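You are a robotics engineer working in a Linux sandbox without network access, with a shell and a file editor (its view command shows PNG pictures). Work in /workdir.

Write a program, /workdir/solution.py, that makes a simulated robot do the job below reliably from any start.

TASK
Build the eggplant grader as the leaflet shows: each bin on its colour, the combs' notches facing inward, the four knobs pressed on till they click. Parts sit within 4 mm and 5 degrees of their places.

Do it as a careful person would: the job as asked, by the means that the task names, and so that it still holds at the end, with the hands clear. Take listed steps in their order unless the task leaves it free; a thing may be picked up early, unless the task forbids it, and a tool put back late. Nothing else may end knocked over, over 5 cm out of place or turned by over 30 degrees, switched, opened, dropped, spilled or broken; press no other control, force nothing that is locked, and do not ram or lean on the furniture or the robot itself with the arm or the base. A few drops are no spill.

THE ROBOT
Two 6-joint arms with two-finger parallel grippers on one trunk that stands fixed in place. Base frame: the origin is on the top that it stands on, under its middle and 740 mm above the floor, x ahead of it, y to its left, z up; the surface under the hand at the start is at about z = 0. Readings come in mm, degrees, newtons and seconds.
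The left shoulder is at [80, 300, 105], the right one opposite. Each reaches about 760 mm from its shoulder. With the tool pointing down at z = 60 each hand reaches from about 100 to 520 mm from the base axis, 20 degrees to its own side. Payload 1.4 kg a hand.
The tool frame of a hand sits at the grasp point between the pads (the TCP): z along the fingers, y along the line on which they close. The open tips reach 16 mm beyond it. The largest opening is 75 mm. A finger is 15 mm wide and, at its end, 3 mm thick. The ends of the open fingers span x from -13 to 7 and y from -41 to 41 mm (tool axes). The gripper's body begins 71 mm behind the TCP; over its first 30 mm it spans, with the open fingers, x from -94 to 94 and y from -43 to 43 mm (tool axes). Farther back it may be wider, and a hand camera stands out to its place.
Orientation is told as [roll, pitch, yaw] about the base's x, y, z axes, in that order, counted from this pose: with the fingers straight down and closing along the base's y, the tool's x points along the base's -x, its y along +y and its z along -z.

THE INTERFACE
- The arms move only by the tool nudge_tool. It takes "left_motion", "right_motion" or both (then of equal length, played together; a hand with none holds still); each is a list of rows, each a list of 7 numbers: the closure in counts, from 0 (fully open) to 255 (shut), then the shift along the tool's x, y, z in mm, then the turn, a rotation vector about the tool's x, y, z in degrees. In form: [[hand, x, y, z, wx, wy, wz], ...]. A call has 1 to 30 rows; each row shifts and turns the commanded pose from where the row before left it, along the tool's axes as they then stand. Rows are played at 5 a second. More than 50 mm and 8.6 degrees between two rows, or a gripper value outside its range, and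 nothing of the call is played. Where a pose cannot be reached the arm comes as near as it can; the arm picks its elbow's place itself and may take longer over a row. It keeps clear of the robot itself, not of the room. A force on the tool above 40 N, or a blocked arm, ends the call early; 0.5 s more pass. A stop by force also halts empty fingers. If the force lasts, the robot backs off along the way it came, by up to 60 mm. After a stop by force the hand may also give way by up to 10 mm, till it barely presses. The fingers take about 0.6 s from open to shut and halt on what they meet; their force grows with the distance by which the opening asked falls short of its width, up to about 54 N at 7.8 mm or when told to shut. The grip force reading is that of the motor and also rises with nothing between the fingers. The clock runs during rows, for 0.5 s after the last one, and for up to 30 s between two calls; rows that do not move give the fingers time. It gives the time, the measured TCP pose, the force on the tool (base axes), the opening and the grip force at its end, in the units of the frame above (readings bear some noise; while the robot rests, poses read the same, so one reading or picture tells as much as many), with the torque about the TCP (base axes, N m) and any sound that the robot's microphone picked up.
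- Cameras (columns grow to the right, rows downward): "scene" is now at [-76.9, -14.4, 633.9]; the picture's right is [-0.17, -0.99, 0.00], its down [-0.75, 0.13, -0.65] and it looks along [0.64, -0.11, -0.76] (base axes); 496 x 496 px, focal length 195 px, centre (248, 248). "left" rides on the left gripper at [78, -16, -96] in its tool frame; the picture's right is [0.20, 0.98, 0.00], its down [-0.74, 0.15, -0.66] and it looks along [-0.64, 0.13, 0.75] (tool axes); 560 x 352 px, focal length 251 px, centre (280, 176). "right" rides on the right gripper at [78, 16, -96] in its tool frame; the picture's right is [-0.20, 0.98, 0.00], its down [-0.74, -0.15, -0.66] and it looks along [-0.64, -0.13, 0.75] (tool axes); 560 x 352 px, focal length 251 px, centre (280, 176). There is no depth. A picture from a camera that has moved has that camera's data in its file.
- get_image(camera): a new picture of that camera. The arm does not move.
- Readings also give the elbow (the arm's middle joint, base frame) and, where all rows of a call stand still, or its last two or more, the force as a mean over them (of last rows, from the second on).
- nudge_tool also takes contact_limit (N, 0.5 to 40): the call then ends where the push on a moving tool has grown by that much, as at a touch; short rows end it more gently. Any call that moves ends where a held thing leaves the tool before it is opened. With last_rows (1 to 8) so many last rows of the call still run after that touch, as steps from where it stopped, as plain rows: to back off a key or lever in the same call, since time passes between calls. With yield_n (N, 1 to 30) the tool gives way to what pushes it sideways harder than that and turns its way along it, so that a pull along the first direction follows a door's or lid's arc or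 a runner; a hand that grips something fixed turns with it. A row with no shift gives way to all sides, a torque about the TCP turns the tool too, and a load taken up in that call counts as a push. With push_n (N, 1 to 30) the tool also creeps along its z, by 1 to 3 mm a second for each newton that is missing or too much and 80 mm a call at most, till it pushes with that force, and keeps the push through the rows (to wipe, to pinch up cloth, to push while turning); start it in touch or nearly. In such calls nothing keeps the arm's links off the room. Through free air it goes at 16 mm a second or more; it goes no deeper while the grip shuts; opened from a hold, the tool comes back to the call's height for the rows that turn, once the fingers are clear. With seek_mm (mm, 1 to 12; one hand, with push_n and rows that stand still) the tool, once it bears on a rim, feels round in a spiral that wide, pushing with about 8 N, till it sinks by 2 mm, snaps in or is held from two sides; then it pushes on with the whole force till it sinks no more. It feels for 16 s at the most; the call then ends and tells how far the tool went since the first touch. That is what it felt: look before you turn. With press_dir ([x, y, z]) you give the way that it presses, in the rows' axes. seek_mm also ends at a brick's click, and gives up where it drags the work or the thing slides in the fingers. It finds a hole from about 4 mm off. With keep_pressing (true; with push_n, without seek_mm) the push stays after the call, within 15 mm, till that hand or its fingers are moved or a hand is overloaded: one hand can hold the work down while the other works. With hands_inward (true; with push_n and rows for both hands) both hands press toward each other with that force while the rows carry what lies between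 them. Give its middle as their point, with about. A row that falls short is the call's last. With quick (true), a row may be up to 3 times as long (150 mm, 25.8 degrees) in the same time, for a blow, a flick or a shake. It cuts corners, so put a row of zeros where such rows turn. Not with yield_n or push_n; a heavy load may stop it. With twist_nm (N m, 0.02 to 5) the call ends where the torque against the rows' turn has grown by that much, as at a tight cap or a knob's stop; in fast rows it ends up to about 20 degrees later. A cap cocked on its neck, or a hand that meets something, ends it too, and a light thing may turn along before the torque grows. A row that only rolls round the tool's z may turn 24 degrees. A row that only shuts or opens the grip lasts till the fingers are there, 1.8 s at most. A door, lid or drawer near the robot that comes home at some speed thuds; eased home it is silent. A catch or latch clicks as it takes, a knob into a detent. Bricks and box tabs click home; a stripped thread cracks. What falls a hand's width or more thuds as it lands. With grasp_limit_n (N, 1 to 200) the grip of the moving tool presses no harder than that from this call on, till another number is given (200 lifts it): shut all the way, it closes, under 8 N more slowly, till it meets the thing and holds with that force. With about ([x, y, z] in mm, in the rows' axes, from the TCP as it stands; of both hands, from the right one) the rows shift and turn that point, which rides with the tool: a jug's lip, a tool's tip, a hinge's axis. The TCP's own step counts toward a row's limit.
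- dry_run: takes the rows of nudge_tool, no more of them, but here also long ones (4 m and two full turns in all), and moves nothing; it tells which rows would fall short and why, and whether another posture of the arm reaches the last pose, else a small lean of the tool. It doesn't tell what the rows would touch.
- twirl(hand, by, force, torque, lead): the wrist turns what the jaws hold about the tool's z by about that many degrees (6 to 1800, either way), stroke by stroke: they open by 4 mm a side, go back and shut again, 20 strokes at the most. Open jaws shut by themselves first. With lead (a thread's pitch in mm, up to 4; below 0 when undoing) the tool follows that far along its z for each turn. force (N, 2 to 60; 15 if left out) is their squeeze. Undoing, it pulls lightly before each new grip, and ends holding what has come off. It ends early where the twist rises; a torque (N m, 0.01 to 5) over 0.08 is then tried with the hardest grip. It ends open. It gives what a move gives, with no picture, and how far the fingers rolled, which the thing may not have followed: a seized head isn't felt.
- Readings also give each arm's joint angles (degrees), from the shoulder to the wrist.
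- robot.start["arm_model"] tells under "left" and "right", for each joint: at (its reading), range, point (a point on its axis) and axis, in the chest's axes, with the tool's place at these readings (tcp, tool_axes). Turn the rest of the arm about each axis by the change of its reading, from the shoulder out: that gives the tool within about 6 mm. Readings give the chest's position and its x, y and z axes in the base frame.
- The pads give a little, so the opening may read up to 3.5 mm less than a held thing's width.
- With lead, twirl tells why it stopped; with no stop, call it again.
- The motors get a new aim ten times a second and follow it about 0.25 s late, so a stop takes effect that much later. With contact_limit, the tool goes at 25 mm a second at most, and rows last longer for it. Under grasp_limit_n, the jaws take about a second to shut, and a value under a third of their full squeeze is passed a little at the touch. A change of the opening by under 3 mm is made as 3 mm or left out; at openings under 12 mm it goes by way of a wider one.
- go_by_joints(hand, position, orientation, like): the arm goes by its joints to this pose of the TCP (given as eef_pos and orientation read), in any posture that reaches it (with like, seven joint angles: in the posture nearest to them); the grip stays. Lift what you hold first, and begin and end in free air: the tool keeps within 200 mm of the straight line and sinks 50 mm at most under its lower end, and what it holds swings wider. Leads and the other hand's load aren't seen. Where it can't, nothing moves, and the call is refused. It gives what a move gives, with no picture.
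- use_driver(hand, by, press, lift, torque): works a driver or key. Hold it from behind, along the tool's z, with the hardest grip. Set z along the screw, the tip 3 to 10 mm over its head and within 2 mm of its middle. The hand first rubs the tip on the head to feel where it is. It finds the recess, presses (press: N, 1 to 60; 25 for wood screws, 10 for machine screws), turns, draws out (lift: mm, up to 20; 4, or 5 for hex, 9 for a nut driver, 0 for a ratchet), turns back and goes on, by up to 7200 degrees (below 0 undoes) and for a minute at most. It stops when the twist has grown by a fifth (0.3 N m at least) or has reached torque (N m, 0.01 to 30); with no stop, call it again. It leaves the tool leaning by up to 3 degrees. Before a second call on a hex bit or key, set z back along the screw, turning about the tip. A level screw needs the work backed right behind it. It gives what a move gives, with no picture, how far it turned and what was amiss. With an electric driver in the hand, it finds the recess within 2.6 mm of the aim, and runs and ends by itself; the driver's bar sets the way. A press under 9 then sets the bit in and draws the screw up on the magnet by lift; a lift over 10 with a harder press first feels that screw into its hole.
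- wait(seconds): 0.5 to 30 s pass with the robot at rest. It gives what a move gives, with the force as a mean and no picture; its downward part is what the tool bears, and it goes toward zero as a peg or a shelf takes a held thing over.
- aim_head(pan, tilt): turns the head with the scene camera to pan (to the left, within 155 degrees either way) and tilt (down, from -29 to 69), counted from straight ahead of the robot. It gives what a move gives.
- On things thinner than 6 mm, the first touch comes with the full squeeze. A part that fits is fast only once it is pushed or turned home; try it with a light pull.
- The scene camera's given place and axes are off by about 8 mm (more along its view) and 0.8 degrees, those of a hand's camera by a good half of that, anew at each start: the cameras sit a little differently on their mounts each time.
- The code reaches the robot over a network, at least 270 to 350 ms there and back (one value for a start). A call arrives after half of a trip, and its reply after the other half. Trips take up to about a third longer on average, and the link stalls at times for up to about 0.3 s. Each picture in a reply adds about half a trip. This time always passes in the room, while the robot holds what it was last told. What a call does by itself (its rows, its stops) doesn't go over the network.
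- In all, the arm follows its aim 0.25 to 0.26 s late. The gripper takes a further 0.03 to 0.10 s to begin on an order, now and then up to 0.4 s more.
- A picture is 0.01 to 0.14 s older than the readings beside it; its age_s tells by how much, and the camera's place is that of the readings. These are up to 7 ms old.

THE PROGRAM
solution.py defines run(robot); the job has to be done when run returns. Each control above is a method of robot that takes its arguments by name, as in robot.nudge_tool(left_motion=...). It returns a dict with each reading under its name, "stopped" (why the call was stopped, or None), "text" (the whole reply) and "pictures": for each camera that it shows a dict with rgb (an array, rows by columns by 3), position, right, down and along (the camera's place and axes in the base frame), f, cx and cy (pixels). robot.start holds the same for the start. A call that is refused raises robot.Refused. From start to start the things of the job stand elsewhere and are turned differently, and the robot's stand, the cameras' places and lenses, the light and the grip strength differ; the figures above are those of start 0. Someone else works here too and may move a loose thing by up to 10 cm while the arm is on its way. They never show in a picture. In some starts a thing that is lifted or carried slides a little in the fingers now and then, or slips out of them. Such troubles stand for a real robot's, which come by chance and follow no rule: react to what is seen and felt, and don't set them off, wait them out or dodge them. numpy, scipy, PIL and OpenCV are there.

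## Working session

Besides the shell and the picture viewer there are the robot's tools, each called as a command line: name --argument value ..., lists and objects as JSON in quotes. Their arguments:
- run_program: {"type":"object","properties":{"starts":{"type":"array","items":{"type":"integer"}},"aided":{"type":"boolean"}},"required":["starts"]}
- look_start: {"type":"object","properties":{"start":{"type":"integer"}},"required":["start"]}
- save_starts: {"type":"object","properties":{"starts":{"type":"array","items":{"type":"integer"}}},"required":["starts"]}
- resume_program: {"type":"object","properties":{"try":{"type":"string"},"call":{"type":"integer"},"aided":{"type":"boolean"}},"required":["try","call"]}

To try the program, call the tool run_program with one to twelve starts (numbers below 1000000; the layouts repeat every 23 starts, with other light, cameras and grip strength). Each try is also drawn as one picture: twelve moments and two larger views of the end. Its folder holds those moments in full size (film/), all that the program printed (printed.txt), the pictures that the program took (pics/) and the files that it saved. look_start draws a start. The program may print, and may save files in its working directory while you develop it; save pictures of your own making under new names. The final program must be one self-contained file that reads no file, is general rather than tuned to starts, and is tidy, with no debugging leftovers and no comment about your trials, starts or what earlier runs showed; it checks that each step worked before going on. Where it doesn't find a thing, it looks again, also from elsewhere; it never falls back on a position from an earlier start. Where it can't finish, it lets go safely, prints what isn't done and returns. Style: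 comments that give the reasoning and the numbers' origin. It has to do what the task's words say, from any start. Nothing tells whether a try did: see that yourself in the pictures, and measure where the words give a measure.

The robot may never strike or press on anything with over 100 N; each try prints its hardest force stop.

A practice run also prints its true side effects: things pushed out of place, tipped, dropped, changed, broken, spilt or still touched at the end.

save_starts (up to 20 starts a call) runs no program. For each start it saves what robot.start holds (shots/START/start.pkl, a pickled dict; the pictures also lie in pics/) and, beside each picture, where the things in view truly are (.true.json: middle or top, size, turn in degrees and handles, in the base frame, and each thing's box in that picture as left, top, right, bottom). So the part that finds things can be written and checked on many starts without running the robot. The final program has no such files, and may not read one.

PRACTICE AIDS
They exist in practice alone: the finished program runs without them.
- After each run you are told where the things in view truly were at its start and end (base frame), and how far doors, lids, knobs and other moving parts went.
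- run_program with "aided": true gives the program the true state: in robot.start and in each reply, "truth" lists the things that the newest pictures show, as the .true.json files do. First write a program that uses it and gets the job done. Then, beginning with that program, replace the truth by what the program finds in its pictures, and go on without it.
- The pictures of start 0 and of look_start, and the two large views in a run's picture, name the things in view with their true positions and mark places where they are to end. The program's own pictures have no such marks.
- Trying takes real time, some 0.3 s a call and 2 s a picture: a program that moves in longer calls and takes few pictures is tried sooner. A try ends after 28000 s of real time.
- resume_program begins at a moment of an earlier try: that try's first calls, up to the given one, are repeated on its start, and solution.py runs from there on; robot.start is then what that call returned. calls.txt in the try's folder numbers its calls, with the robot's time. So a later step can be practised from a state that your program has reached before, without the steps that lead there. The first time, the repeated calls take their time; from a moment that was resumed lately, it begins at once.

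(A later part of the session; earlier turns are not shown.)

```bash
cd /workdir; sed -n '/INSTALL green/,/INSTALL white/p' runs/018_start0/log.txt | grep -v " look" | cut -c1-130 | tail -42; sed -n '/INSTALL rod/,$p' runs/018_start0/log.txt | grep -v " go " | cut -c1-150 | head -50
```

```text
[189 p34 194s]          TRUE [-138.   -3.  102.] z[35.0, 169.0] tilt 2 | est-true [-0.7  0.1  0.5] z 34.7 170.2
[190 p35 196s]          TRUE [-138.   -3.  102.] z[35.0, 169.0] tilt 2 | est-true [-0.7  0.4  0.5] z 35.1 169.8
[191 p35 198s]     go left True err [-0.8  1.4 -2.7  0.3  0.4 -0.1] F [ 2.  -1.2 -2.2] w 15.8
[192 p35 199s]     go left True err [-1.8  1.1 -1.1  0.3  0.5 -0.2] F [-0.8 -0.3 -3. ] w 15.8
[193 p35 200s]     go left True err [-0.4  0.1 -1.  -0.   0.1  0. ] F [-0.6  0.3 -3.3] w 15.8
[194 p36 201s]          TRUE [-137.   -3.  102.] z[33.0, 170.0] tilt 2 | est-true [-1.4  1.7 -0.1] z 33.2 170.6
[195 p36 203s]     go left True err [-0.  -0.7 -1.1 -0.1  0.2 -0.1] F [ 1.4 -0.3 -2. ] w 15.8
[196 p36 204s]     go left True err [-0.3  0.   0.1 -0.   0.1 -0. ] F [ 1.  -0.5 -2.6] w 15.8
[197 p37 205s]          TRUE [-138.   -3.  102.] z[33.0, 171.0] tilt 3 | est-true [-0.9  1.8  0.2] z 33.3 171.2
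[197 p37 205s]    hover 0 aim [ 0.   2.5 22. ] is [ 0.3  1.9 22.   0.4  1.8 30.4]
[198 p37 207s]     go left True err [ 0.1  0.8  2.2  0.  -0.   0.2] F [ 0.4 -0.5 -2.9] w 15.8
[199 p38 209s]          TRUE [-138.   -2.   97.] z[28.0, 167.0] tilt 3 | est-true [-1.4  1.2  0.2] z 28.0 166.5
[199 p38 209s]    ENDS IN 1 [-0.3  2.6 16.7 -0.6  2.4 25.7]
[200 p38 212s]     go left True err [ 2.5  0.6  0.3 -0.1 -0.5  0.3] F [ 1.3 -0.8 -1.7] w 15.8
[201 p38 214s]     go left True err [ 2.5  0.3  2.4  0.  -0.6  0.2] F [ 0.2 -0.6 -1.4] w 15.8
[202 p39 215s]          TRUE [-139.   -5.   89.] z[18.0, 159.0] tilt 3 | est-true [-0.6  0.8  0.1] z 18.8 159.4
[202 p39 215s]    ENDS IN 1 [ 0.  -0.2  7.6 -1.3 -0.5 18.6]
[203 p39 218s]     go left True err [ 2.6 -0.3  0.8  0.1 -0.7  0.1] F [-0.7  2.8 -3.4] w 15.8
[204 p39 221s]     go left True err [ 2.9  0.5  1.8  0.1 -0.9  0.2] F [ 0.  -0.6 -2.4] w 15.8
[205 p40 222s]          TRUE [-138.   -5.   88.] z[17.0, 158.0] tilt 4 | est-true [-1.   0.7 -0. ] z 17.5 158.4
[205 p40 222s]    ENDS IN 1 [ 0.1 -0.2  6.4 -0.2 -0.5 17.6]
[206 p40 225s]     go left True err [ 2.8  0.8 -0.2  0.1 -0.8  0.2] F [ 0.2 -0.1 -1.9] w 15.8
[207 p40 228s]     go left True err [ 2.7  0.8  1.5 -0.  -0.9  0.4] F [ 0.5  0.6 -2. ] w 15.8
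[208 p41 229s]          TRUE [-139.   -5.   88.] z[17.0, 158.0] tilt 4 | est-true [-0.6  0.6 -0. ] z 17.5 158.5
[208 p41 229s]    ENDS IN 1 [ 0.1 -0.2  6.4 -1.1 -0.5 17.6]
[209 p41 232s]     go left True err [ 2.4  0.5 -1.2  0.2 -0.7  0.2] F [ 0.4  1.2 -3.5] w 15.8
[210 p41 234s]     go left True err [ 2.7  0.4  1.8  0.1 -0.9  0.2] F [ 1.5 -1.  -0.9] w 15.8
[211 p42 235s]          TRUE [-139.   -5.   88.] z[17.0, 158.0] tilt 4 | est-true [-0.3  0.5  0.2] z 17.8 158.5
[211 p42 235s]    ENDS IN 1 [ 0.  -0.3  6.7 -0.3 -0.6 17.7]
[212 p42 238s]     go left True err [ 1.9  0.2  1.8  0.1 -0.6  0.1] F [-1.4  2.2 -3.9] w 15.8
[213 p42 241s]     go left True err [ 2.5  0.7  0.2  0.  -0.7  0.3] F [ 1.  -1.4 -2.3] w 15.8
[214 p43 243s]          TRUE [-139.   -5.   86.] z[16.0, 156.0] tilt 3 | est-true [-0.3  0.8  0.3] z 16.1 156.5
[214 p43 243s]    ENDS IN 2 [ 0.  -0.2  5.  -0.3 -0.5 15.7]
[215 p43 247s]     go left True err [ 0.4  1.2  1.2  0.1 -0.3  0.3] F [-2.   0.9 -3.3] w 15.8
[216 p43 248s]     go left True err [-0.2  1.1 -0.3  0.2 -0.2 -0. ] F [-0.8  0.4 -2.6] w 15.8
[217 p43 249s]     go left True err [ 0.   0.6  0.9  0.1 -0.3  0. ] F [ 0.5 -0.5 -1.2] w 15.8
[219 p43 252s]     go left True err [ 2.6 -1.9  7.2 -1.  -1.  -0.1] F [-0.6 -0.3 -0.5] w 23.8
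[220 p44 254s]          TRUE [-138.   -1.   76.] z[12.0, 141.0] tilt 0 | est-true [-3.   0.8  0.5] z 11.5 141.4
[221 p45 256s]          TRUE [-138.   -1.   76.] z[12.0, 141.0] tilt 0 | est-true [-2.4  1.7 -0.2] z 11.0 140.6
[222 p45 257s]     go left True err [ 0.7 -0.9  4.7 -0.6 -0.5 -0.1] F [-1.2  1.5 -0.6] w 23.8
[222 p45 257s]  SITS green comb True [-1.4  0.6 -0.4 -1.3  0.6 -0.1]
[222 p45 257s] INSTALL white comb [296.1 124.4   8.2] -> [ 338.4 -255.3   11.9]
[264 p58 347s] INSTALL rod [516.4 206.   18.2] -> [ 275.4 -116.    97.4]
[264 p58 347s]  move left cost 0.5 direct lean 18 grasp [0. 0. 0.] lean 22
[264 p58 347s]   route right 1 [ 285.5 -251.4  264.3]
[267 p58 351s]   route left 2 [490.7 224.4  64.9]
[270 p59 357s]          TRUE [139.   1.  64.] z[12.0, 116.0] tilt 0 | est-true [ 0.6 -0.1  0.2] z 11.5 116.9
[270 p59 357s]   look left leaflet base combhol greenco rod rod rod rod 
[272 p60 359s]          TRUE [139.   1.  64.] z[12.0, 116.0] tilt 0 | est-true [ 0.6 -0.1  0.2] z 11.5 116.9
[272 p60 359s]   look left base combhol rod rod rod rod 
[272 p60 360s]  move left cost 0.5 direct lean 18 grasp [0. 0. 0.] lean 22
[272 p60 360s]   route left 1 [487.8 209.5  65.7]
[274 p61 363s]   found rod rest left 0.75 [559.6 206.7   0. ] -3
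[274 p61 363s]          TRUE [139.   1.  64.] z[12.0, 116.0] tilt 0 | est-true [ 0.6 -0.1  0.2] z 11.5 116.9
[274 p61 363s]   look left leaflet base combhol greenco rodrest rod rod rod rod 
[274 p61 364s]  move left cost 0.5 direct lean 15 grasp [0. 0. 0.] lean 22
[274 p61 364s]   route left 1 [487.9 231.   63.8]
[276 p62 367s]          TRUE [139.   1.  64.] z[12.0, 116.0] tilt 0 | est-true [ 0.6 -0.1  0.2] z 11.5 116.9
[276 p62 367s]   look left base combhol rod rod rod rod keeperb 
[278 p63 370s]          TRUE [139.   1.  64.] z[12.0, 116.0] tilt 0 | est-true [ 0.6 -0.1  0.2] z 11.5 116.9
[278 p63 370s]   look left base combhol rod rod rod rod 
[282 p63 373s]   held width 8.8 [-0.2 -0.4  1.3 -0.1 -0.1 -0.1]
[284 p64 377s]          TRUE [-352.  179.   54.] z[48.0, 60.0] tilt 90 | est-true [19.6  3.  -2.6] z 41.1 61.7
[284 p64 377s]   look left base combhol rod rod rod rod 
[284 p64 377s]   route left 2 [ 252.9 -112.9  133.2]
[286 p65 384s]          TRUE [-21. -67. 129.] z[115.0, 143.0] tilt 94 | est-true [22.  -1.8 -3. ] z 106.6 145.3
[286 p65 384s]   look left leaflet base orangeb redbin bluebin whiteco rod knob knob 
[287 p65 386s]   route right 1 [ 271.8 -308.3  140.3]
[289 p66 392s]          TRUE [-20. -68. 129.] z[115.0, 143.0] tilt 94 | est-true [19.4 -1.4 -2. ] z 112.0 142.0
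[289 p66 392s]   look right leaflet base yellowb orangeb redbin bluebin greenco whiteco keeperb keeperb knob 
[291 p67 395s]          TRUE [-15. -63. 124.] z[112.0, 136.0] tilt 93 | est-true [20.  -1.1 -1.9] z 108.5 135.7
[291 p67 395s]   look left leaflet base orangeb redbin bluebin whiteco rod knob knob 
[292 p68 396s]          TRUE [-15. -63. 124.] z[112.0, 136.0] tilt 93 | est-true [31.  -0.7 -6.9] z 102.2 132.0
[292 p68 396s]   look right leaflet base yellowb orangeb redbin bluebin greenco whiteco rod keeperb keeperb knob knob 
[294 p69 400s]   look right leaflet base yellowb orangeb redbin bluebin greenco whiteco rod keeperb keeperb knob knob 
[297 p70 406s]   look right leaflet base yellowb orangeb redbin bluebin greenco whiteco rod keeperb keeperb knob knob 
[299 p71 410s]   look right leaflet base yellowb orangeb redbin bluebin greenco whiteco keeperb keeperb knob knob 
[301 p72 413s]   look right leaflet base yellowb orangeb redbin bluebin greenco whiteco keeperb keeperb knob knob 
[303 p73 418s]   look right leaflet base yellowb orangeb redbin bluebin greenco whiteco keeperb keeperb knob knob 
[305 p74 422s]   look right leaflet base yellowb orangeb redbin bluebin greenco whiteco keeperb keeperb knob knob MISSED rod
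[305 p74 422s]    hover 0 aim [ 0.   4.5 14.4] is [-1.4  4.3 15.8 -1.5  5.  26.8]
[307 p75 428s]   look right leaflet base yellowb orangeb redbin bluebin greenco whiteco keeperb keeperb knob knob MISSED rod
[307 p75 428s]    ENDS IN 0 [ 0.2 12.2 18.3 -4.5 12.2 18. ]
[311 p76 437s]   look right leaflet base yellowb orangeb redbin bluebin greenco whiteco keeperb keeperb knob knob MISSED rod
[311 p76 437s]    hover 0 aim [ 0.   4.5 14.4] is [-1.1  5.6 15.7 -0.3  6.3 26.6]
[313 p77 444s]   look right leaflet base yellowb orangeb redbin bluebin greenco whiteco rod keeperb keeperb knob knob 
[313 p77 444s]    ENDS IN 0 [-0.1  7.8 17.6 -5.6  6.6  6.5]
[317 p78 454s]   look right leaflet base yellowb orangeb redbin bluebin greenco whiteco keeperb keeperb knob knob 
[317 p78 454s]    hover 0 aim [ 0.   4.2 14.4] is [-0.7  4.6 14.6  0.2  5.2 22.6]
[319 p79 459s]   look right leaflet base yellowb orangeb redbin bluebin greenco whiteco rod keeperb keeperb knob knob 
[319 p79 459s]    ENDS IN 0 [ 0.4  5.2 17.4 -5.3  4.3  8.6]
[323 p80 470s]   look right leaflet base yellowb orangeb redbin bluebin greenco whiteco keeperb keeperb knob knob 
```

```bash
cd /workdir && wc -l dev/*.py && cat build.sh
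```

```text
   111 dev/debug.py
    20 dev/draw.py
    23 dev/load.py
   196 dev/p10_kin.py
   168 dev/p20_shapes.py
   242 dev/p25_parts.py
   332 dev/p30_vision.py
   155 dev/p40_belief.py
   223 dev/p50_arm.py
   259 dev/p60_world.py
   182 dev/p65_grips.py
   233 dev/p70_plan.py
   139 dev/p80_survey.py
   172 dev/p85_fitter.py
    93 dev/p90_job.py
     9 dev/see.py
    75 dev/sim.py
    57 dev/t_base.py
    18 dev/t_base2.py
    22 dev/t_col.py
    14 dev/t_dith.py
     8 dev/t_err.py
    19 dev/t_err2.py
    15 dev/t_err3.py
    27 dev/t_err4.py
    12 dev/t_evo.py
    26 dev/t_find.py
    19 dev/t_fine.py
    46 dev/t_finger.py
    17 dev/t_grip.py
    21 dev/t_kin0.py
    19 dev/t_kin1.py
    11 dev/t_leaf.py
    15 dev/t_leaf2.py
    70 dev/t_parts.py
    36 dev/t_parts2.py
    40 dev/t_parts3.py
    10 dev/t_parts4.py
    25 dev/t_parts5.py
    21 dev/t_rect.py
    14 dev/t_rib.py
     8 dev/t_room.py
     8 dev/t_show.py
    15 dev/t_sim.py
    13 dev/t_stiff.py
    16 dev/x_all.py
    55 dev/x_arm.py
    27 dev/x_base.py
    31 dev/x_cal.py
    37 dev/x_dither.py
    47 dev/x_fine.py
    11 dev/x_land.py
     9 dev/x_survey.py
  3491 total
#!/bin/bash
# build.sh            -> final solution.py;  build.sh x_name -> with debug layer and that experiment's run()
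cd /workdir
if [ -z "$1" ]; then cat dev/p[0-9]*.py > solution.py; else cat dev/p[0-9]*.py dev/debug.py dev/$1.py > solution.py; fi
python3 -m py_compile solution.py && wc -l solution.py
```

```bash
cd /workdir && cat dev/p00*.py dev/p10_kin.py dev/p20_shapes.py dev/p25_parts.py
```

```text
from collections import namedtuple
from contextlib import contextmanager, suppress
from functools import lru_cache, partial

import numpy as np
import cv2
from scipy.linalg import block_diag
from scipy.ndimage import gaussian_filter1d
from scipy.optimize import linear_sum_assignment
from scipy.sparse.csgraph import dijkstra
from scipy.spatial import ConvexHull
from scipy.spatial.distance import cdist
from scipy.spatial.transform import Rotation

# ---------------------------------------------------------------------------
# Poses (4 x 4 matrices, mm) and the arms' kinematics
# ---------------------------------------------------------------------------

DOWN = np.diag([-1.0, 1.0, -1.0])      # the tool's axes at orientation [0, 0, 0]
UP = np.array([0.0, 0.0, 1.0])
HANDS = ("left", "right")


def rot(axis, degrees):
    """Rotation matrix about "x", "y", "z" or a unit vector."""
    if isinstance(axis, str):
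        axis = np.eye(3)["xyz".index(axis)]
    return turn(np.asarray(axis, float) * degrees)


def pose(p=(0, 0, 0), R=None):
    T = np.eye(4)
    T[:3, 3] = p
    if R is not None:
        T[:3, :3] = R
    return T


def flat(x, y, yaw, z=0.0):
    """Pose of a thing that stands level."""
    return pose((x, y, z), rot("z", yaw))


def inv(T):
    return pose(-T[:3, :3].T @ T[:3, 3], T[:3, :3].T)


def apply(T, points):
    return np.asarray(points, float) @ T[:3, :3].T + T[:3, 3]


def shifted(T, d):
    """T moved by d along the axes of the frame that T is given in."""
    return pose(T[:3, 3] + d, T[:3, :3])


def rotvec(R):
    """Rotation vector in degrees."""
    if np.trace(R) < 2.9:
        return np.degrees(Rotation.from_matrix(R).as_rotvec())
    v = np.array([R[2, 1] - R[1, 2], R[0, 2] - R[2, 0], R[1, 0] - R[0, 1]]) / 2      # far quicker
    return np.degrees(v * (1 + v @ v / 6 + 0.075 * (v @ v) ** 2))


def turn(v):
    """Rotation matrix of a rotation vector in degrees."""
    return cv2.Rodrigues(np.radians(np.array(v, float)))[0]


def twist(v):
    """Pose from a shift (mm) and a rotation vector (degrees)."""
    return pose(v[:3], turn(v[3:6]))


def untwist(T):
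    return np.r_[T[:3, 3], rotvec(T[:3, :3])]


def gap(A, B):
    """Distance (mm) and angle (degrees) between two poses."""
    return np.linalg.norm(A[:3, 3] - B[:3, 3]), np.linalg.norm(rotvec(A[:3, :3].T @ B[:3, :3]))


def blend(A, B, s):
    """The pose a share s of the straight way from A to B."""
    R = A[:3, :3] @ turn(s * rotvec(A[:3, :3].T @ B[:3, :3]))
    return pose(A[:3, 3] + s * (B[:3, 3] - A[:3, 3]), R)


def yaw_of(T):
    return np.degrees(np.arctan2(T[1, 0], T[0, 0]))


def wrap(a, period=360.0):
    return (a + period / 2) % period - period / 2


def unit(v):
    return v / np.maximum(np.linalg.norm(v, axis=-1, keepdims=True), 1e-12)


def tool_pose(p, yaw=0.0, lean=0.0, roll=0.0):
    """Tool at p whose fingers lean forward by lean, forward being the direction yaw."""
    return pose(p, rot("z", yaw) @ rot("y", -lean) @ rot("x", roll) @ DOWN)


# Link lengths and ranges from robot.start["arm_model"].  Joint angles are kept as the right arm
# reads them; the left arm reads joints 1, 5 and 6 mirrored.
ARM_AXIS = {"left": np.array([60.0, 300.0, 0.0]), "right": np.array([60.0, -300.0, 0.0])}
SHOULDER = (20.0, 105.0)               # out from the arm's upright axis, and height
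UPPER_ARM = 264.0
FOREARM = np.hypot(245.0, 60.0)
FOREARM_KINK = np.degrees(np.arctan2(60.0, 245.0))
WRIST_DROP = 74.0                      # joint 4 to where joints 5 and 6 cross
WRIST_TO_TCP = np.array([44.0, 0.0, 166.3])
Q_LOW = np.array([-140.0, -88.0, 2.0, -88.0, 2.0, -118.0])
Q_HIGH = np.array([140.0, 118.0, 175.0, 88.0, 178.0, 118.0])


def read_joints(reading, hand):
    q = np.array(reading[hand + "_joint angles"], float)[[0, 1, 3, 4, 5, 6]]
    if hand == "left":
        q = q * [-1, 1, 1, 1, -1, -1] + [0, 0, 0, 0, 180, 0]
    return q


def _turns(axis, degrees):
    """Rotation matrices about a coordinate axis (0, 1, 2) for an array of angles."""
    a = np.radians(np.asarray(degrees, float))
    R = np.zeros(a.shape + (3, 3))
    i, j = (axis + 1) % 3, (axis + 2) % 3
    R[..., axis, axis] = 1
    R[..., i, i] = R[..., j, j] = np.cos(a)
    R[..., j, i] = np.sin(a)
    R[..., i, j] = -np.sin(a)
    return R


def chain(hand, q):
    """Tool pose, a point on each joint's axis and each axis, for joint angles (..., 6)."""
    q = np.asarray(q, float)
    R1 = _turns(2, q[..., 0])
    R2 = R1 @ _turns(1, q[..., 1])
    R3 = R2 @ _turns(1, q[..., 2] - 90)
    R4 = R3 @ _turns(1, q[..., 3] - 90)
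    R5 = R4 @ _turns(0, 90 - q[..., 4])
    R6 = R5 @ _turns(2, -q[..., 5]) @ DOWN
    foot = ARM_AXIS[hand] + 0 * R1[..., 0]
    shoulder = foot + R1 @ np.array([SHOULDER[0], 0, SHOULDER[1]])
    elbow = shoulder + R2[..., 2] * UPPER_ARM
    wrist = elbow + R3 @ np.array([245.0, 0, 60.0])
    cross = wrist - R4[..., 2] * WRIST_DROP
    T = np.zeros(q.shape[:-1] + (4, 4))
    T[..., :3, :3] = R6
    T[..., :3, 3] = cross + R6 @ WRIST_TO_TCP
    T[..., 3, 3] = 1
    points = np.stack([foot, shoulder, elbow, wrist, cross, cross], -2)
    axes = np.stack([R1[..., 2], R1[..., 1], R1[..., 1], R1[..., 1], -R4[..., 0], -R5[..., 2]], -2)
    return T, points, axes


def fk(hand, q):
    return chain(hand, q)[0]


def ik(hand, T):
    """Joint angles (elbow up) for tool poses (..., 4, 4); NaN where the arm is too short."""
    R = T[..., :3, :3]
    cross = T[..., :3, 3] - R @ WRIST_TO_TCP - ARM_AXIS[hand]
    q1 = np.degrees(np.arctan2(cross[..., 1], cross[..., 0]))
    M = _turns(2, -q1) @ R @ DOWN      # = Ry(pitch) Rx(90 - q5) Rz(-q6)
    q5 = 90 + np.degrees(np.arcsin(np.clip(M[..., 1, 2], -1, 1)))
    pitch = np.arctan2(M[..., 0, 2], M[..., 2, 2])
    q6 = -np.degrees(np.arctan2(M[..., 1, 0], M[..., 1, 1]))
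    out = np.hypot(cross[..., 0], cross[..., 1]) + WRIST_DROP * np.sin(pitch) - SHOULDER[0]
    up = cross[..., 2] + WRIST_DROP * np.cos(pitch) - SHOULDER[1]
    span = np.hypot(out, up)
    with np.errstate(invalid="ignore"):
        bend = np.arccos((span ** 2 - UPPER_ARM ** 2 - FOREARM ** 2) / (2 * UPPER_ARM * FOREARM))
    q2 = np.degrees(np.arctan2(out, up)
                    - np.arctan2(FOREARM * np.sin(bend), UPPER_ARM + FOREARM * np.cos(bend)))
    q3 = np.degrees(bend) + FOREARM_KINK
    q4 = 180 + np.degrees(pitch) - q2 - q3
    return np.stack([q1, q2, q3, q4, q5, q6], -1)


def joint_room(q):
    """Degrees left to the nearest joint stop, or to a stretched elbow; -99 if out of reach."""
    low = np.maximum(Q_LOW, [-140, -50, FOREARM_KINK + 14, -88, 20, -118])
    high = np.minimum(Q_HIGH, [140, 100, 165, 88, 160, 118])
    return np.nan_to_num(np.minimum(q - low, high - q).min(-1), nan=-99.0)


def read_pose(reading, hand):
    R = Rotation.from_euler("xyz", reading[hand + "_orientation"], degrees=True).as_matrix()
    return pose(reading[hand + "_eef_pos"], R @ DOWN)


# ---------------------------------------------------------------------------
# Shapes: convex solids that hide and collide, and edges to find in pictures
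# ---------------------------------------------------------------------------

MAX_PLANES = 12
PAINTS = ("table", "wood", "yellow", "orange", "red", "blue", "green", "white", "black",
          "steel", "brown", "robot")
PAINT = {name: i for i, name in enumerate(PAINTS)}


def hull_planes(corners):
    """Outward planes (n, d; n.x + d <= 0 inside) of a convex solid."""
    planes = ConvexHull(corners).equations
    same = np.abs(planes[:, None] - planes[None]).max(-1) < 1e-5
    return planes[~np.tril(same, -1).any(1)]


def box_corners(x, y, z):
    return np.array([(a, b, c) for a in x for b in y for c in z], float)


def ring(centre, radius, count=10):
    """Points of a level circle."""
    a = np.arange(count) * 2 * np.pi / count
    return np.asarray(centre, float) + radius * np.c_[np.cos(a), np.sin(a), 0 * a]


BALL_CORNERS = np.concatenate([ring((0, 0, np.sin(a)), np.cos(a)) for a in np.radians([-70, -35, 0, 35, 70])])


def dotted(points, spacing):
    """Points along a polyline, no farther apart than spacing."""
    points = np.asarray(points, float)
    pieces = [np.linspace(a, b, int(np.linalg.norm(b - a) / spacing) + 1, endpoint=False)
              for a, b in zip(points, points[1:])]
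    return np.concatenate(pieces + [points[-1:]])


class Shape:
    """A rigid part in its own axes."""

    def __init__(self):
        self.corners = []
        self.planes = np.zeros((0, MAX_PLANES, 4))
        self.paints = []
        self.low, self.high = np.full(3, np.inf), np.full(3, -np.inf)
        self.edges = []          # (from, to)
        self.rims = []           # tops of thin walls, whose far edge stands out: (from, to, wall outward)
        self.rounds = []         # cylinders, whose outline depends on the view: (from, to, radius)
        self.marks = []          # what to search for: (paint, heights above, point on it, point beside it)

    def solid(self, corners, paint):
        corners = np.asarray(corners, float)
        planes = hull_planes(corners)
        self.corners.append(corners)
        self.planes = np.concatenate([self.planes, planes[None, np.arange(MAX_PLANES) % len(planes)]])
        self.paints.append(PAINT[paint])
        self.low, self.high = np.minimum(self.low, corners.min(0)), np.maximum(self.high, corners.max(0))

    def line(self, points, closed=False):
        points = np.asarray(points, float)
        for i in range(len(points) - (not closed)):
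            self.edges.append((points[i], points[(i + 1) % len(points)]))

    def rectangle(self, x, y, z):
        self.line([(x[0], y[0], z), (x[1], y[0], z), (x[1], y[1], z), (x[0], y[1], z)], closed=True)

    def uprights(self, x, y, z):
        for a in x:
            for b in y:
                self.line([(a, b, z[0]), (a, b, z[1])])

    def box(self, x, y, z, paint):
        self.solid(box_corners(x, y, z), paint)

    def block(self, x, y, z, paint):
        """A box with its upper and upright edges."""
        self.box(x, y, z, paint)
        self.rectangle(x, y, z[1])
        self.uprights(x, y, z)

    def post(self, x, y, z, radius, paint):
        """Upright cylinder."""
        self.solid(np.r_[ring((x, y, z[0]), radius), ring((x, y, z[1]), radius)], paint)
        self.rounds.append((np.array([x, y, z[0]], float), np.array([x, y, z[1]], float), radius))

    def mark(self, x, y, heights, paint, margin, count):
        """Mark a rectangle that is long in y by pairs of points, margin inside and outside its sides."""
        inset = min(margin, (x[1] - x[0]) / 2)
        for side in (0, 1):
            out = 2 * side - 1
            for b in np.linspace(y[0], y[1], 2 * count + 1)[1::2]:
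                self.marks.append((paint, heights, (x[side] - out * inset, b, 0), (x[side] + out * margin, b, 0)))
            for a in np.linspace(x[0] + inset, x[1] - inset, count // 2 + 2)[1:-1]:
                self.marks.append((paint, heights, (a, y[side] - out * margin, 0), (a, y[side] + out * margin, 0)))

    def hull(self):
        return box_corners(*zip(self.low, self.high))

    def outline(self, eye):
        """All edges as seen from eye (in the shape's axes), as an array (n, 2, 3)."""
        edges = list(self.edges)
        for a, b, wall in np.array(self.rims, float):
            edges.append(np.array([a, b]) - wall * (np.dot(eye - a, wall) > 0))
        for a, b, radius in self.rounds:
            axis = unit(b - a)
            to_eye = eye - a - axis * np.dot(eye - a, axis)
            c = min(radius / max(np.linalg.norm(to_eye), 1e-6), 1.0)
            to_eye = unit(to_eye)
            for side in (-1, 1):
                off = radius * (c * to_eye + side * np.sqrt(1 - c * c) * np.cross(axis, to_eye))
                edges.append((a + off, b + off))
        return np.array(edges).reshape(-1, 2, 3)

    def distance(self, points, enough):
        """How far points are from the shape at least; beyond enough, just from its bounding box."""
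        far = np.linalg.norm(np.maximum(np.maximum(self.low - points, points - self.high), 0), axis=-1)
        near = far < enough
        if near.any():
            planes = self.planes.reshape(-1, 4).astype(np.float32)
            heights = points[near].astype(np.float32) @ planes[:, :3].T + planes[:, 3]
            exact = heights.reshape(len(heights), -1, MAX_PLANES).max(2).min(1)
            far[near] = np.where(far[near] > 0, np.maximum(far[near], exact), exact)
        return far


def cast(bodies, rays):
    """First hit of rays from the origin on bodies [(shape, pose)].

    Gives the ray parameter, the paint, the face's normal and the body's number (-1: none).
    """
    depth = np.full(len(rays), np.inf)
    paint = np.zeros(len(rays), int)
    normal = np.zeros((len(rays), 3))
    owner = np.full(len(rays), -1)
    directions = unit(rays)

    def aimed_at(corners, among):
        towards = unit(corners.mean(0))
        cone = (unit(corners) @ towards).min()
        return among[directions[among] @ towards >= cone] if cone > 0 else among

    for number, (shape, T) in enumerate(bodies):
        around = aimed_at(apply(T, shape.hull()), np.arange(len(rays)))
        for corners, planes, colour in zip(shape.corners, shape.planes, shape.paints) if len(around) else ():
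            near = aimed_at(apply(T, corners), around)
            if not len(near):
                continue
            n = planes[:, :3] @ T[:3, :3].T
            slope = n @ rays[near].T
            t = (n @ T[:3, 3] - planes[:, 3])[:, None] / np.where(np.abs(slope) < 1e-9, 1e-9, slope)
            entries = np.where(slope < 0, t, -np.inf)
            enter = entries.max(0)
            hit = (enter < np.where(slope >= 0, t, np.inf).min(0)) & (enter > 0) & (enter < depth[near])
            rows = near[hit]
            depth[rows], paint[rows], owner[rows] = enter[hit], colour, number
            normal[rows] = n[entries[:, hit].argmax(0)]
    return depth, paint, normal, owner


def behind_balls(points, balls):
    """Which points are hidden from the origin by balls (rows of x, y, z, radius)."""
    reach = np.linalg.norm(points, axis=1, keepdims=True)
    along = np.clip(points / reach @ balls[:, :3].T, 0, reach)
    apart = (balls[:, :3] ** 2).sum(1) - 2 * along * (points / reach @ balls[:, :3].T) + along ** 2
    return (apart < balls[:, 3] ** 2).any(1)


# ---------------------------------------------------------------------------
# The robot's body and the parts.  Sizes in mm, measured in close pictures.
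# ---------------------------------------------------------------------------

FULL_OPENING = 75.0
TIP = 16.0                   # the fingers end this far beyond the TCP


@lru_cache(maxsize=200)
def gripper_shape(opening):
    """Two fins, straight on the camera's side (+x), and the body."""
    shape = Shape()
    for side in (-1, 1):
        def at(x, out, z):
            return np.array([x, side * (opening / 2 + out), z])

        tip_in, tip_out, tip_back = at(6.1, -0.3, 14.5), at(6.1, 2.6, 14.5), at(-5.4, -0.3, 14.5)
        knee_in, knee_out, knee_back = at(6.2, 1.25, -12.2), at(6.2, 7.3, -12.2), at(-32.2, 1.25, -12.2)
        root_in, root_out, root_back = at(6.4, 3.45, -50), at(6.4, 22.8, -50), at(-94, 3.45, -50)
        shape.solid([tip_in, tip_out, tip_back, knee_in, knee_out, knee_back], "robot")
        shape.solid([knee_in, knee_out, knee_back, root_in, root_out, root_back, at(-94, 3, -42)], "robot")
        shape.box((-94, 7), (root_in[1], root_out[1] + side), (-75, -50), "robot")
        shape.line([root_in, knee_in, tip_in, tip_out, knee_out, 0.1 * knee_out + 0.9 * root_out])
        shape.line([tip_in, tip_back, knee_back])
    shape.box((-94, 12), (-45, 45), (-100, -60), "robot")
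    return shape


@lru_cache(maxsize=200)
def hand_balls(hand, opening):
    """Balls (x, y, z, radius; tool axes) that cover the hand.  Points on the fingers come last."""
    side = 1 if hand == "right" else -1
    balls = [(88, 16 * side, -108, 27), (55, 12 * side, -112, 14), (30, 9 * side, -112, 14),
             (5, 6 * side, -112, 14), (-44, 0, -112, 36), (-44, 0, -148, 36), (-84, 0, -102, 22)]
    balls += [(x, y, -75, 26) for x in (-76, -44, -12) for y in (-24, 24)]
    balls += [(x, k * (opening / 2 + out), -60, 15) for x, out in ((-5, 12), (-40, 8), (-80, 2)) for k in (-1, 1)]
    # The fin's edges as (x, outward from the pad, z): closely dotted where it goes between parts
    lower = [(7, 7.5, -12), (6.5, 2.8, TIP), (-6, 2, TIP), (-32, 3, -12), (-15, 6, -12)]
    inner = [(7, 1, -12), (6.5, 0, TIP), (-6, 0, TIP), (-32, 1, -12)]
    upper = [(7, 12, -22), (7, 23, -50), (-40, 13, -42), (-94, 6, -40), (-60, 4, -28), (-40, 3, -18)]
    fin = np.r_[dotted(lower, 5), dotted(inner, 6), dotted(upper, 14)]
    for k in (-1, 1):
        balls += [(x, k * (opening / 2 + out), z, 0) for x, out, z in fin]
    return np.array(balls, float)


LINK_BALLS = 18              # how many balls link_balls gives; the first 7 reach up to the elbow


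def link_balls(points, axes):
    """Balls (..., n, 4) that cover an arm's links, from the foot outward, given its chain."""
    foot, shoulder, elbow, wrist, cross = np.moveaxis(points, -2, 0)[:5]
    bulge = np.cross(unit(wrist - elbow), axes[..., 2, :])      # the forearm is cranked to this side
    motor = -axes[..., 4, :]           # the motor of joint 5 stands out along its axis
    balls = [(foot + 35 * UP, 48), (foot + 100 * UP, 52)]
    balls += [(shoulder + s * (elbow - shoulder), r) for s, r in ((0.2, 38), (0.4, 36), (0.6, 38), (0.8, 44), (1, 52))]
    balls += [(elbow + s * (wrist - elbow) + h * bulge, r) for s, h, r in
              ((0.08, 45, 54), (0.25, 48, 50), (0.4, 38, 38), (0.55, 28, 36), (0.7, 19, 36), (0.85, 10, 40), (1, 0, 44))]
    balls += [((cross + wrist) / 2, 38), (cross, 38), (cross + 68 * motor, 42), ((cross + wrist) / 2 + 50 * motor, 38)]
    return np.stack([np.concatenate([p, np.full_like(p[..., :1], r)], -1) for p, r in balls], -2)


def stand_shape():
    """The head's pole, which leans back, and the plates that the arms stand on."""
    shape = Shape()
    shape.box((-35, 65), (-50, 50), (0, 30), "robot")
    shape.solid(np.r_[box_corners((-20, 45), (-32, 32), [30]), box_corners((-200, -130), (-32, 32), [450])], "robot")
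    for x, y, _ in ARM_AXIS.values():
        shape.box((x - 40, x + 40), (y - 104, y + 104), (0, 10), "robot")
    return shape


# The base's own axes: x from the yellow end to the blue end, y away from the labels.
# Every part has 1 mm of play to each side in its place.
BOARD = 12.0                 # top of the board
RIB_HEIGHT = 5.0             # of the ribs around the bins
RAIL_TOP = 32.0
CELLS = {"yellow": -91.05, "orange": -30.35, "red": 30.35, "blue": 91.05}
SLOT = 139.2                 # x of each comb's middle


def base_shape():
    shape = Shape()
    shape.block((-163, 163), (-114, 114), (0, BOARD), "wood")
    shape.rectangle((-163, 163), (-114, 114), 0)
    shape.mark((-163, 163), (-114, 114), (6,), "wood", 7, 4)
    for colour, x in CELLS.items():
        for half, y in ((24.1, (-68.3, 68.3)), (27.1, (-110.1, -86.1))):
            shape.box((x - half, x + half), y, (BOARD, BOARD + 0.2), colour)
            shape.rectangle((x - half, x + half), y, BOARD + 0.2)
        shape.mark((x - 24, x + 24), (-110, 68), (BOARD,), colour, 9, 2)
    for x in (-60.7, 0, 60.7):
        shape.box((x - 1.5, x + 1.5), (-75.3, 75.3), (BOARD, BOARD + RIB_HEIGHT), "wood")
    for side in (-1, 1):
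        shape.box((-122, 122), (side * 76.3, side * 82.3), (BOARD, BOARD + RIB_HEIGHT), "wood")
        x = side * SLOT
        for k in (-1, 1):
            shape.block((x + k * 9.3, x + k * 15.0), (-80, 80), (BOARD, RAIL_TOP), "wood")
            shape.block((x - 11.4, x + 11.4), (k * 105.3, k * 112), (BOARD, RAIL_TOP), "wood")
    return shape


BIN_HEIGHT = 40.0
BIN_RIM = (28.1, 75.4)       # half sizes at the rim and at the foot
BIN_FOOT = (25.5, 72.5)


def bin_shape(colour):
    shape = Shape()
    levels = [(*BIN_RIM, BIN_HEIGHT), (*BIN_FOOT, 0)]
    shape.box((-BIN_FOOT[0], BIN_FOOT[0]), (-BIN_FOOT[1], BIN_FOOT[1]), (0, 4), colour)
    for side in (-1, 1):
        walls = [(inward, end) for inward in (0, 1.3) for end in (-1, 1)]
        shape.solid([(side * (x - t), k * (y - 2), z) for x, y, z in levels for t, k in walls], colour)
        shape.solid([(k * (x - 2), side * (y - t), z) for x, y, z in levels for t, k in walls], colour)
        for x, y, z in levels:         # the corners are rounded
            wall = 1.3 * side * (z > 0)
            shape.rims.append(((side * x, 6 - y, z), (side * x, y - 6, z), (wall, 0, 0)))
            shape.rims.append(((6 - x, side * y, z), (x - 6, side * y, z), (0, wall, 0)))
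    shape.mark((-27, 27), (-74, 74), (4, 20, 36), colour, 7, 4)
    return shape


# A comb's own axes: y along it, x to the side on which its pockets are open.
COMB_TOP = {"green": 105.2, "white": 80.6}
POCKETS = {"green": (-46.1, -15.4, 15.4, 46.1), "white": (-76.0, -25.2, 25.2, 76.0)}
POCKET_DEPTH = 12.4
POCKET_BACK = -4.75
PIN = 94.4                   # y of the pins, and of the keeper bar's holes
PIN_LENGTH = 23.0


def comb_shape(colour):
    shape = Shape()
    top, floor = COMB_TOP[colour], COMB_TOP[colour] - POCKET_DEPTH
    shape.box((-8, 8), (-104, 104), (0, floor), colour)
    shape.box((-8, POCKET_BACK), (-104, 104), (floor, top), colour)
    shape.line([(8, -104, top), (-8, -104, top), (-8, 104, top), (8, 104, top)])
    shape.uprights((-8, 8), (-104, 104), (0, top))
    shape.rectangle((-8, 8), (-104, 104), 0)
    cuts = [-104] + [y + k * 6.5 for y in POCKETS[colour] for k in (-1, 1)] + [104]
    for a, b in zip(cuts[::2], cuts[1::2]):
        shape.box((POCKET_BACK, 8), (a, b), (floor, top), colour)
        shape.line([(8, a, top), (8, b, top)])
    for a, b in zip(cuts[1::2], cuts[2::2]):
        shape.line([(8, a, top), (POCKET_BACK, a, top), (POCKET_BACK, b, top), (8, b, top),
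                    (8, b, floor), (8, a, floor)], closed=True)
    for y in (-PIN, PIN):
        shape.post(0, y, (top, top + PIN_LENGTH), 2.7, "steel")
    # The white comb's sides can be as grey as the table; only its top stands out.
    shape.mark((-8, 8), (-104, 104), (top - 2,) if colour == "white" else (top - 40, top - 3), colour, 6, 4)
    if colour == "green":
        shape.marks += [(colour, (12, top - 3), (0, k * 96, 0), (0, k * 112, 0)) for k in (-1, 1, -1, 1)]
    return shape


HOLDER_FLOOR = 8.0


def holder_shape():
    shape = Shape()
    shape.block((-50, 50), (-90, 90), (0, HOLDER_FLOOR), "brown")
    for side in (-1, 1):
        for x in ((-46, -36.5), (-17.5, 17.5), (36.5, 46)):
            shape.box(x, (side * 62, side * 76), (HOLDER_FLOOR, 22), "brown")
    shape.mark((-50, 50), (-90, 90), (HOLDER_FLOOR,), "black", 6, 2)
    return shape


ROD_HALF = 143.0             # a rod lies along its own y
ROD_RADIUS = 5.0
RACK_SLOTS = (-46.2, -15.4, 15.4, 46.2)
RACK_HEIGHT = 18.0           # of the rods' axes


def rod_shape():
    shape = Shape()
    ends = [ring((0, 0, y), ROD_RADIUS)[:, [0, 2, 1]] for y in (-ROD_HALF, ROD_HALF)]
    shape.solid(np.concatenate(ends), "steel")
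    shape.rounds.append((np.array([0, -ROD_HALF, 0]), np.array([0, ROD_HALF, 0]), ROD_RADIUS))
    for end in ends:
        shape.line(end, closed=True)
    shape.mark((-5, 5), (-ROD_HALF, ROD_HALF), (0,), "steel", 7, 4)
    return shape


def rack_shape():
    shape = Shape()
    shape.box((-12, 12), (-80, 80), (0, 4), "brown")
    cuts = [-60] + [x + k * 6.5 for x in RACK_SLOTS for k in (-1, 1)] + [60]
    for y in ((-94, -80), (80, 94)):
        shape.box((-60, 60), y, (0, RACK_HEIGHT - ROD_RADIUS), "brown")
        for x in zip(cuts[::2], cuts[1::2]):
            shape.box(x, y, (RACK_HEIGHT - ROD_RADIUS, 23), "brown")
    return shape


KEEPER_HEIGHT = 13.8


def keeper_shape():
    shape = Shape()
    shape.block((-8, 8), (-104, 104), (0, KEEPER_HEIGHT), "black")
    shape.rectangle((-8, 8), (-104, 104), 0)
    for y in (-PIN, PIN):              # a hole looks like a darker disc
        shape.solid(np.r_[ring((0, y, KEEPER_HEIGHT), 3.55), ring((0, y, KEEPER_HEIGHT + 0.1), 3.55)], "robot")
        shape.line(ring((0, y, KEEPER_HEIGHT), 3.55), closed=True)
    shape.mark((-8, 8), (-104, 104), (4, 11), "black", 6, 4)
    return shape


KNOB_RADIUS = 9.35
KNOB_HEIGHT = 18.0
KNOB_SHOULDER = 15.8         # where its chamfer begins


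def knob_shape():
    shape = Shape()
    shape.post(0, 0, (0, KNOB_SHOULDER), KNOB_RADIUS, "red")
    shape.solid(np.r_[ring((0, 0, KNOB_SHOULDER), KNOB_RADIUS), ring((0, 0, KNOB_HEIGHT), 7)], "red")
    for z in (0, KNOB_SHOULDER):
        shape.line(ring((0, 0, z), 1.02 * KNOB_RADIUS, 12), closed=True)
    shape.marks = [("red", (5, 13), 3 * p, 16 * p) for p in ring((0, 0, 0), 1, 8)]
    return shape


def leaflet_shape():
    """A sheet of 420 x 300 on a wedge of 60 degrees; the origin is the middle of its lower edge."""
    def at(y, up):
        return np.array([0.5 * up, y, 0.866 * up])

    shape = Shape()
    shape.solid([p for y in (-210, 210) for p in (at(y, 0), at(y, 300), (150, y, 0))], "white")
    shape.line([at(-210, 120), at(-210, 0), at(210, 0), at(210, 120)])
    pairs = [(at(y, 12), (-12, y, 0)) for y in np.linspace(-190, 190, 6)]
    pairs += [(at(k * 196, up), at(k * 224, up)) for up in (12, 25) for k in (-1, 1)]
    # Its eight drawings tell it from the foot of a wall.
    pairs += [(at(y, up + 55), at(y, up)) for y in (-152, -50, 50, 152) for up in (55, 183)]
    shape.marks = [("white", (0,), *pair) for pair in pairs]
    return shapecat: 'dev/p00*.py': No such file or directory
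```

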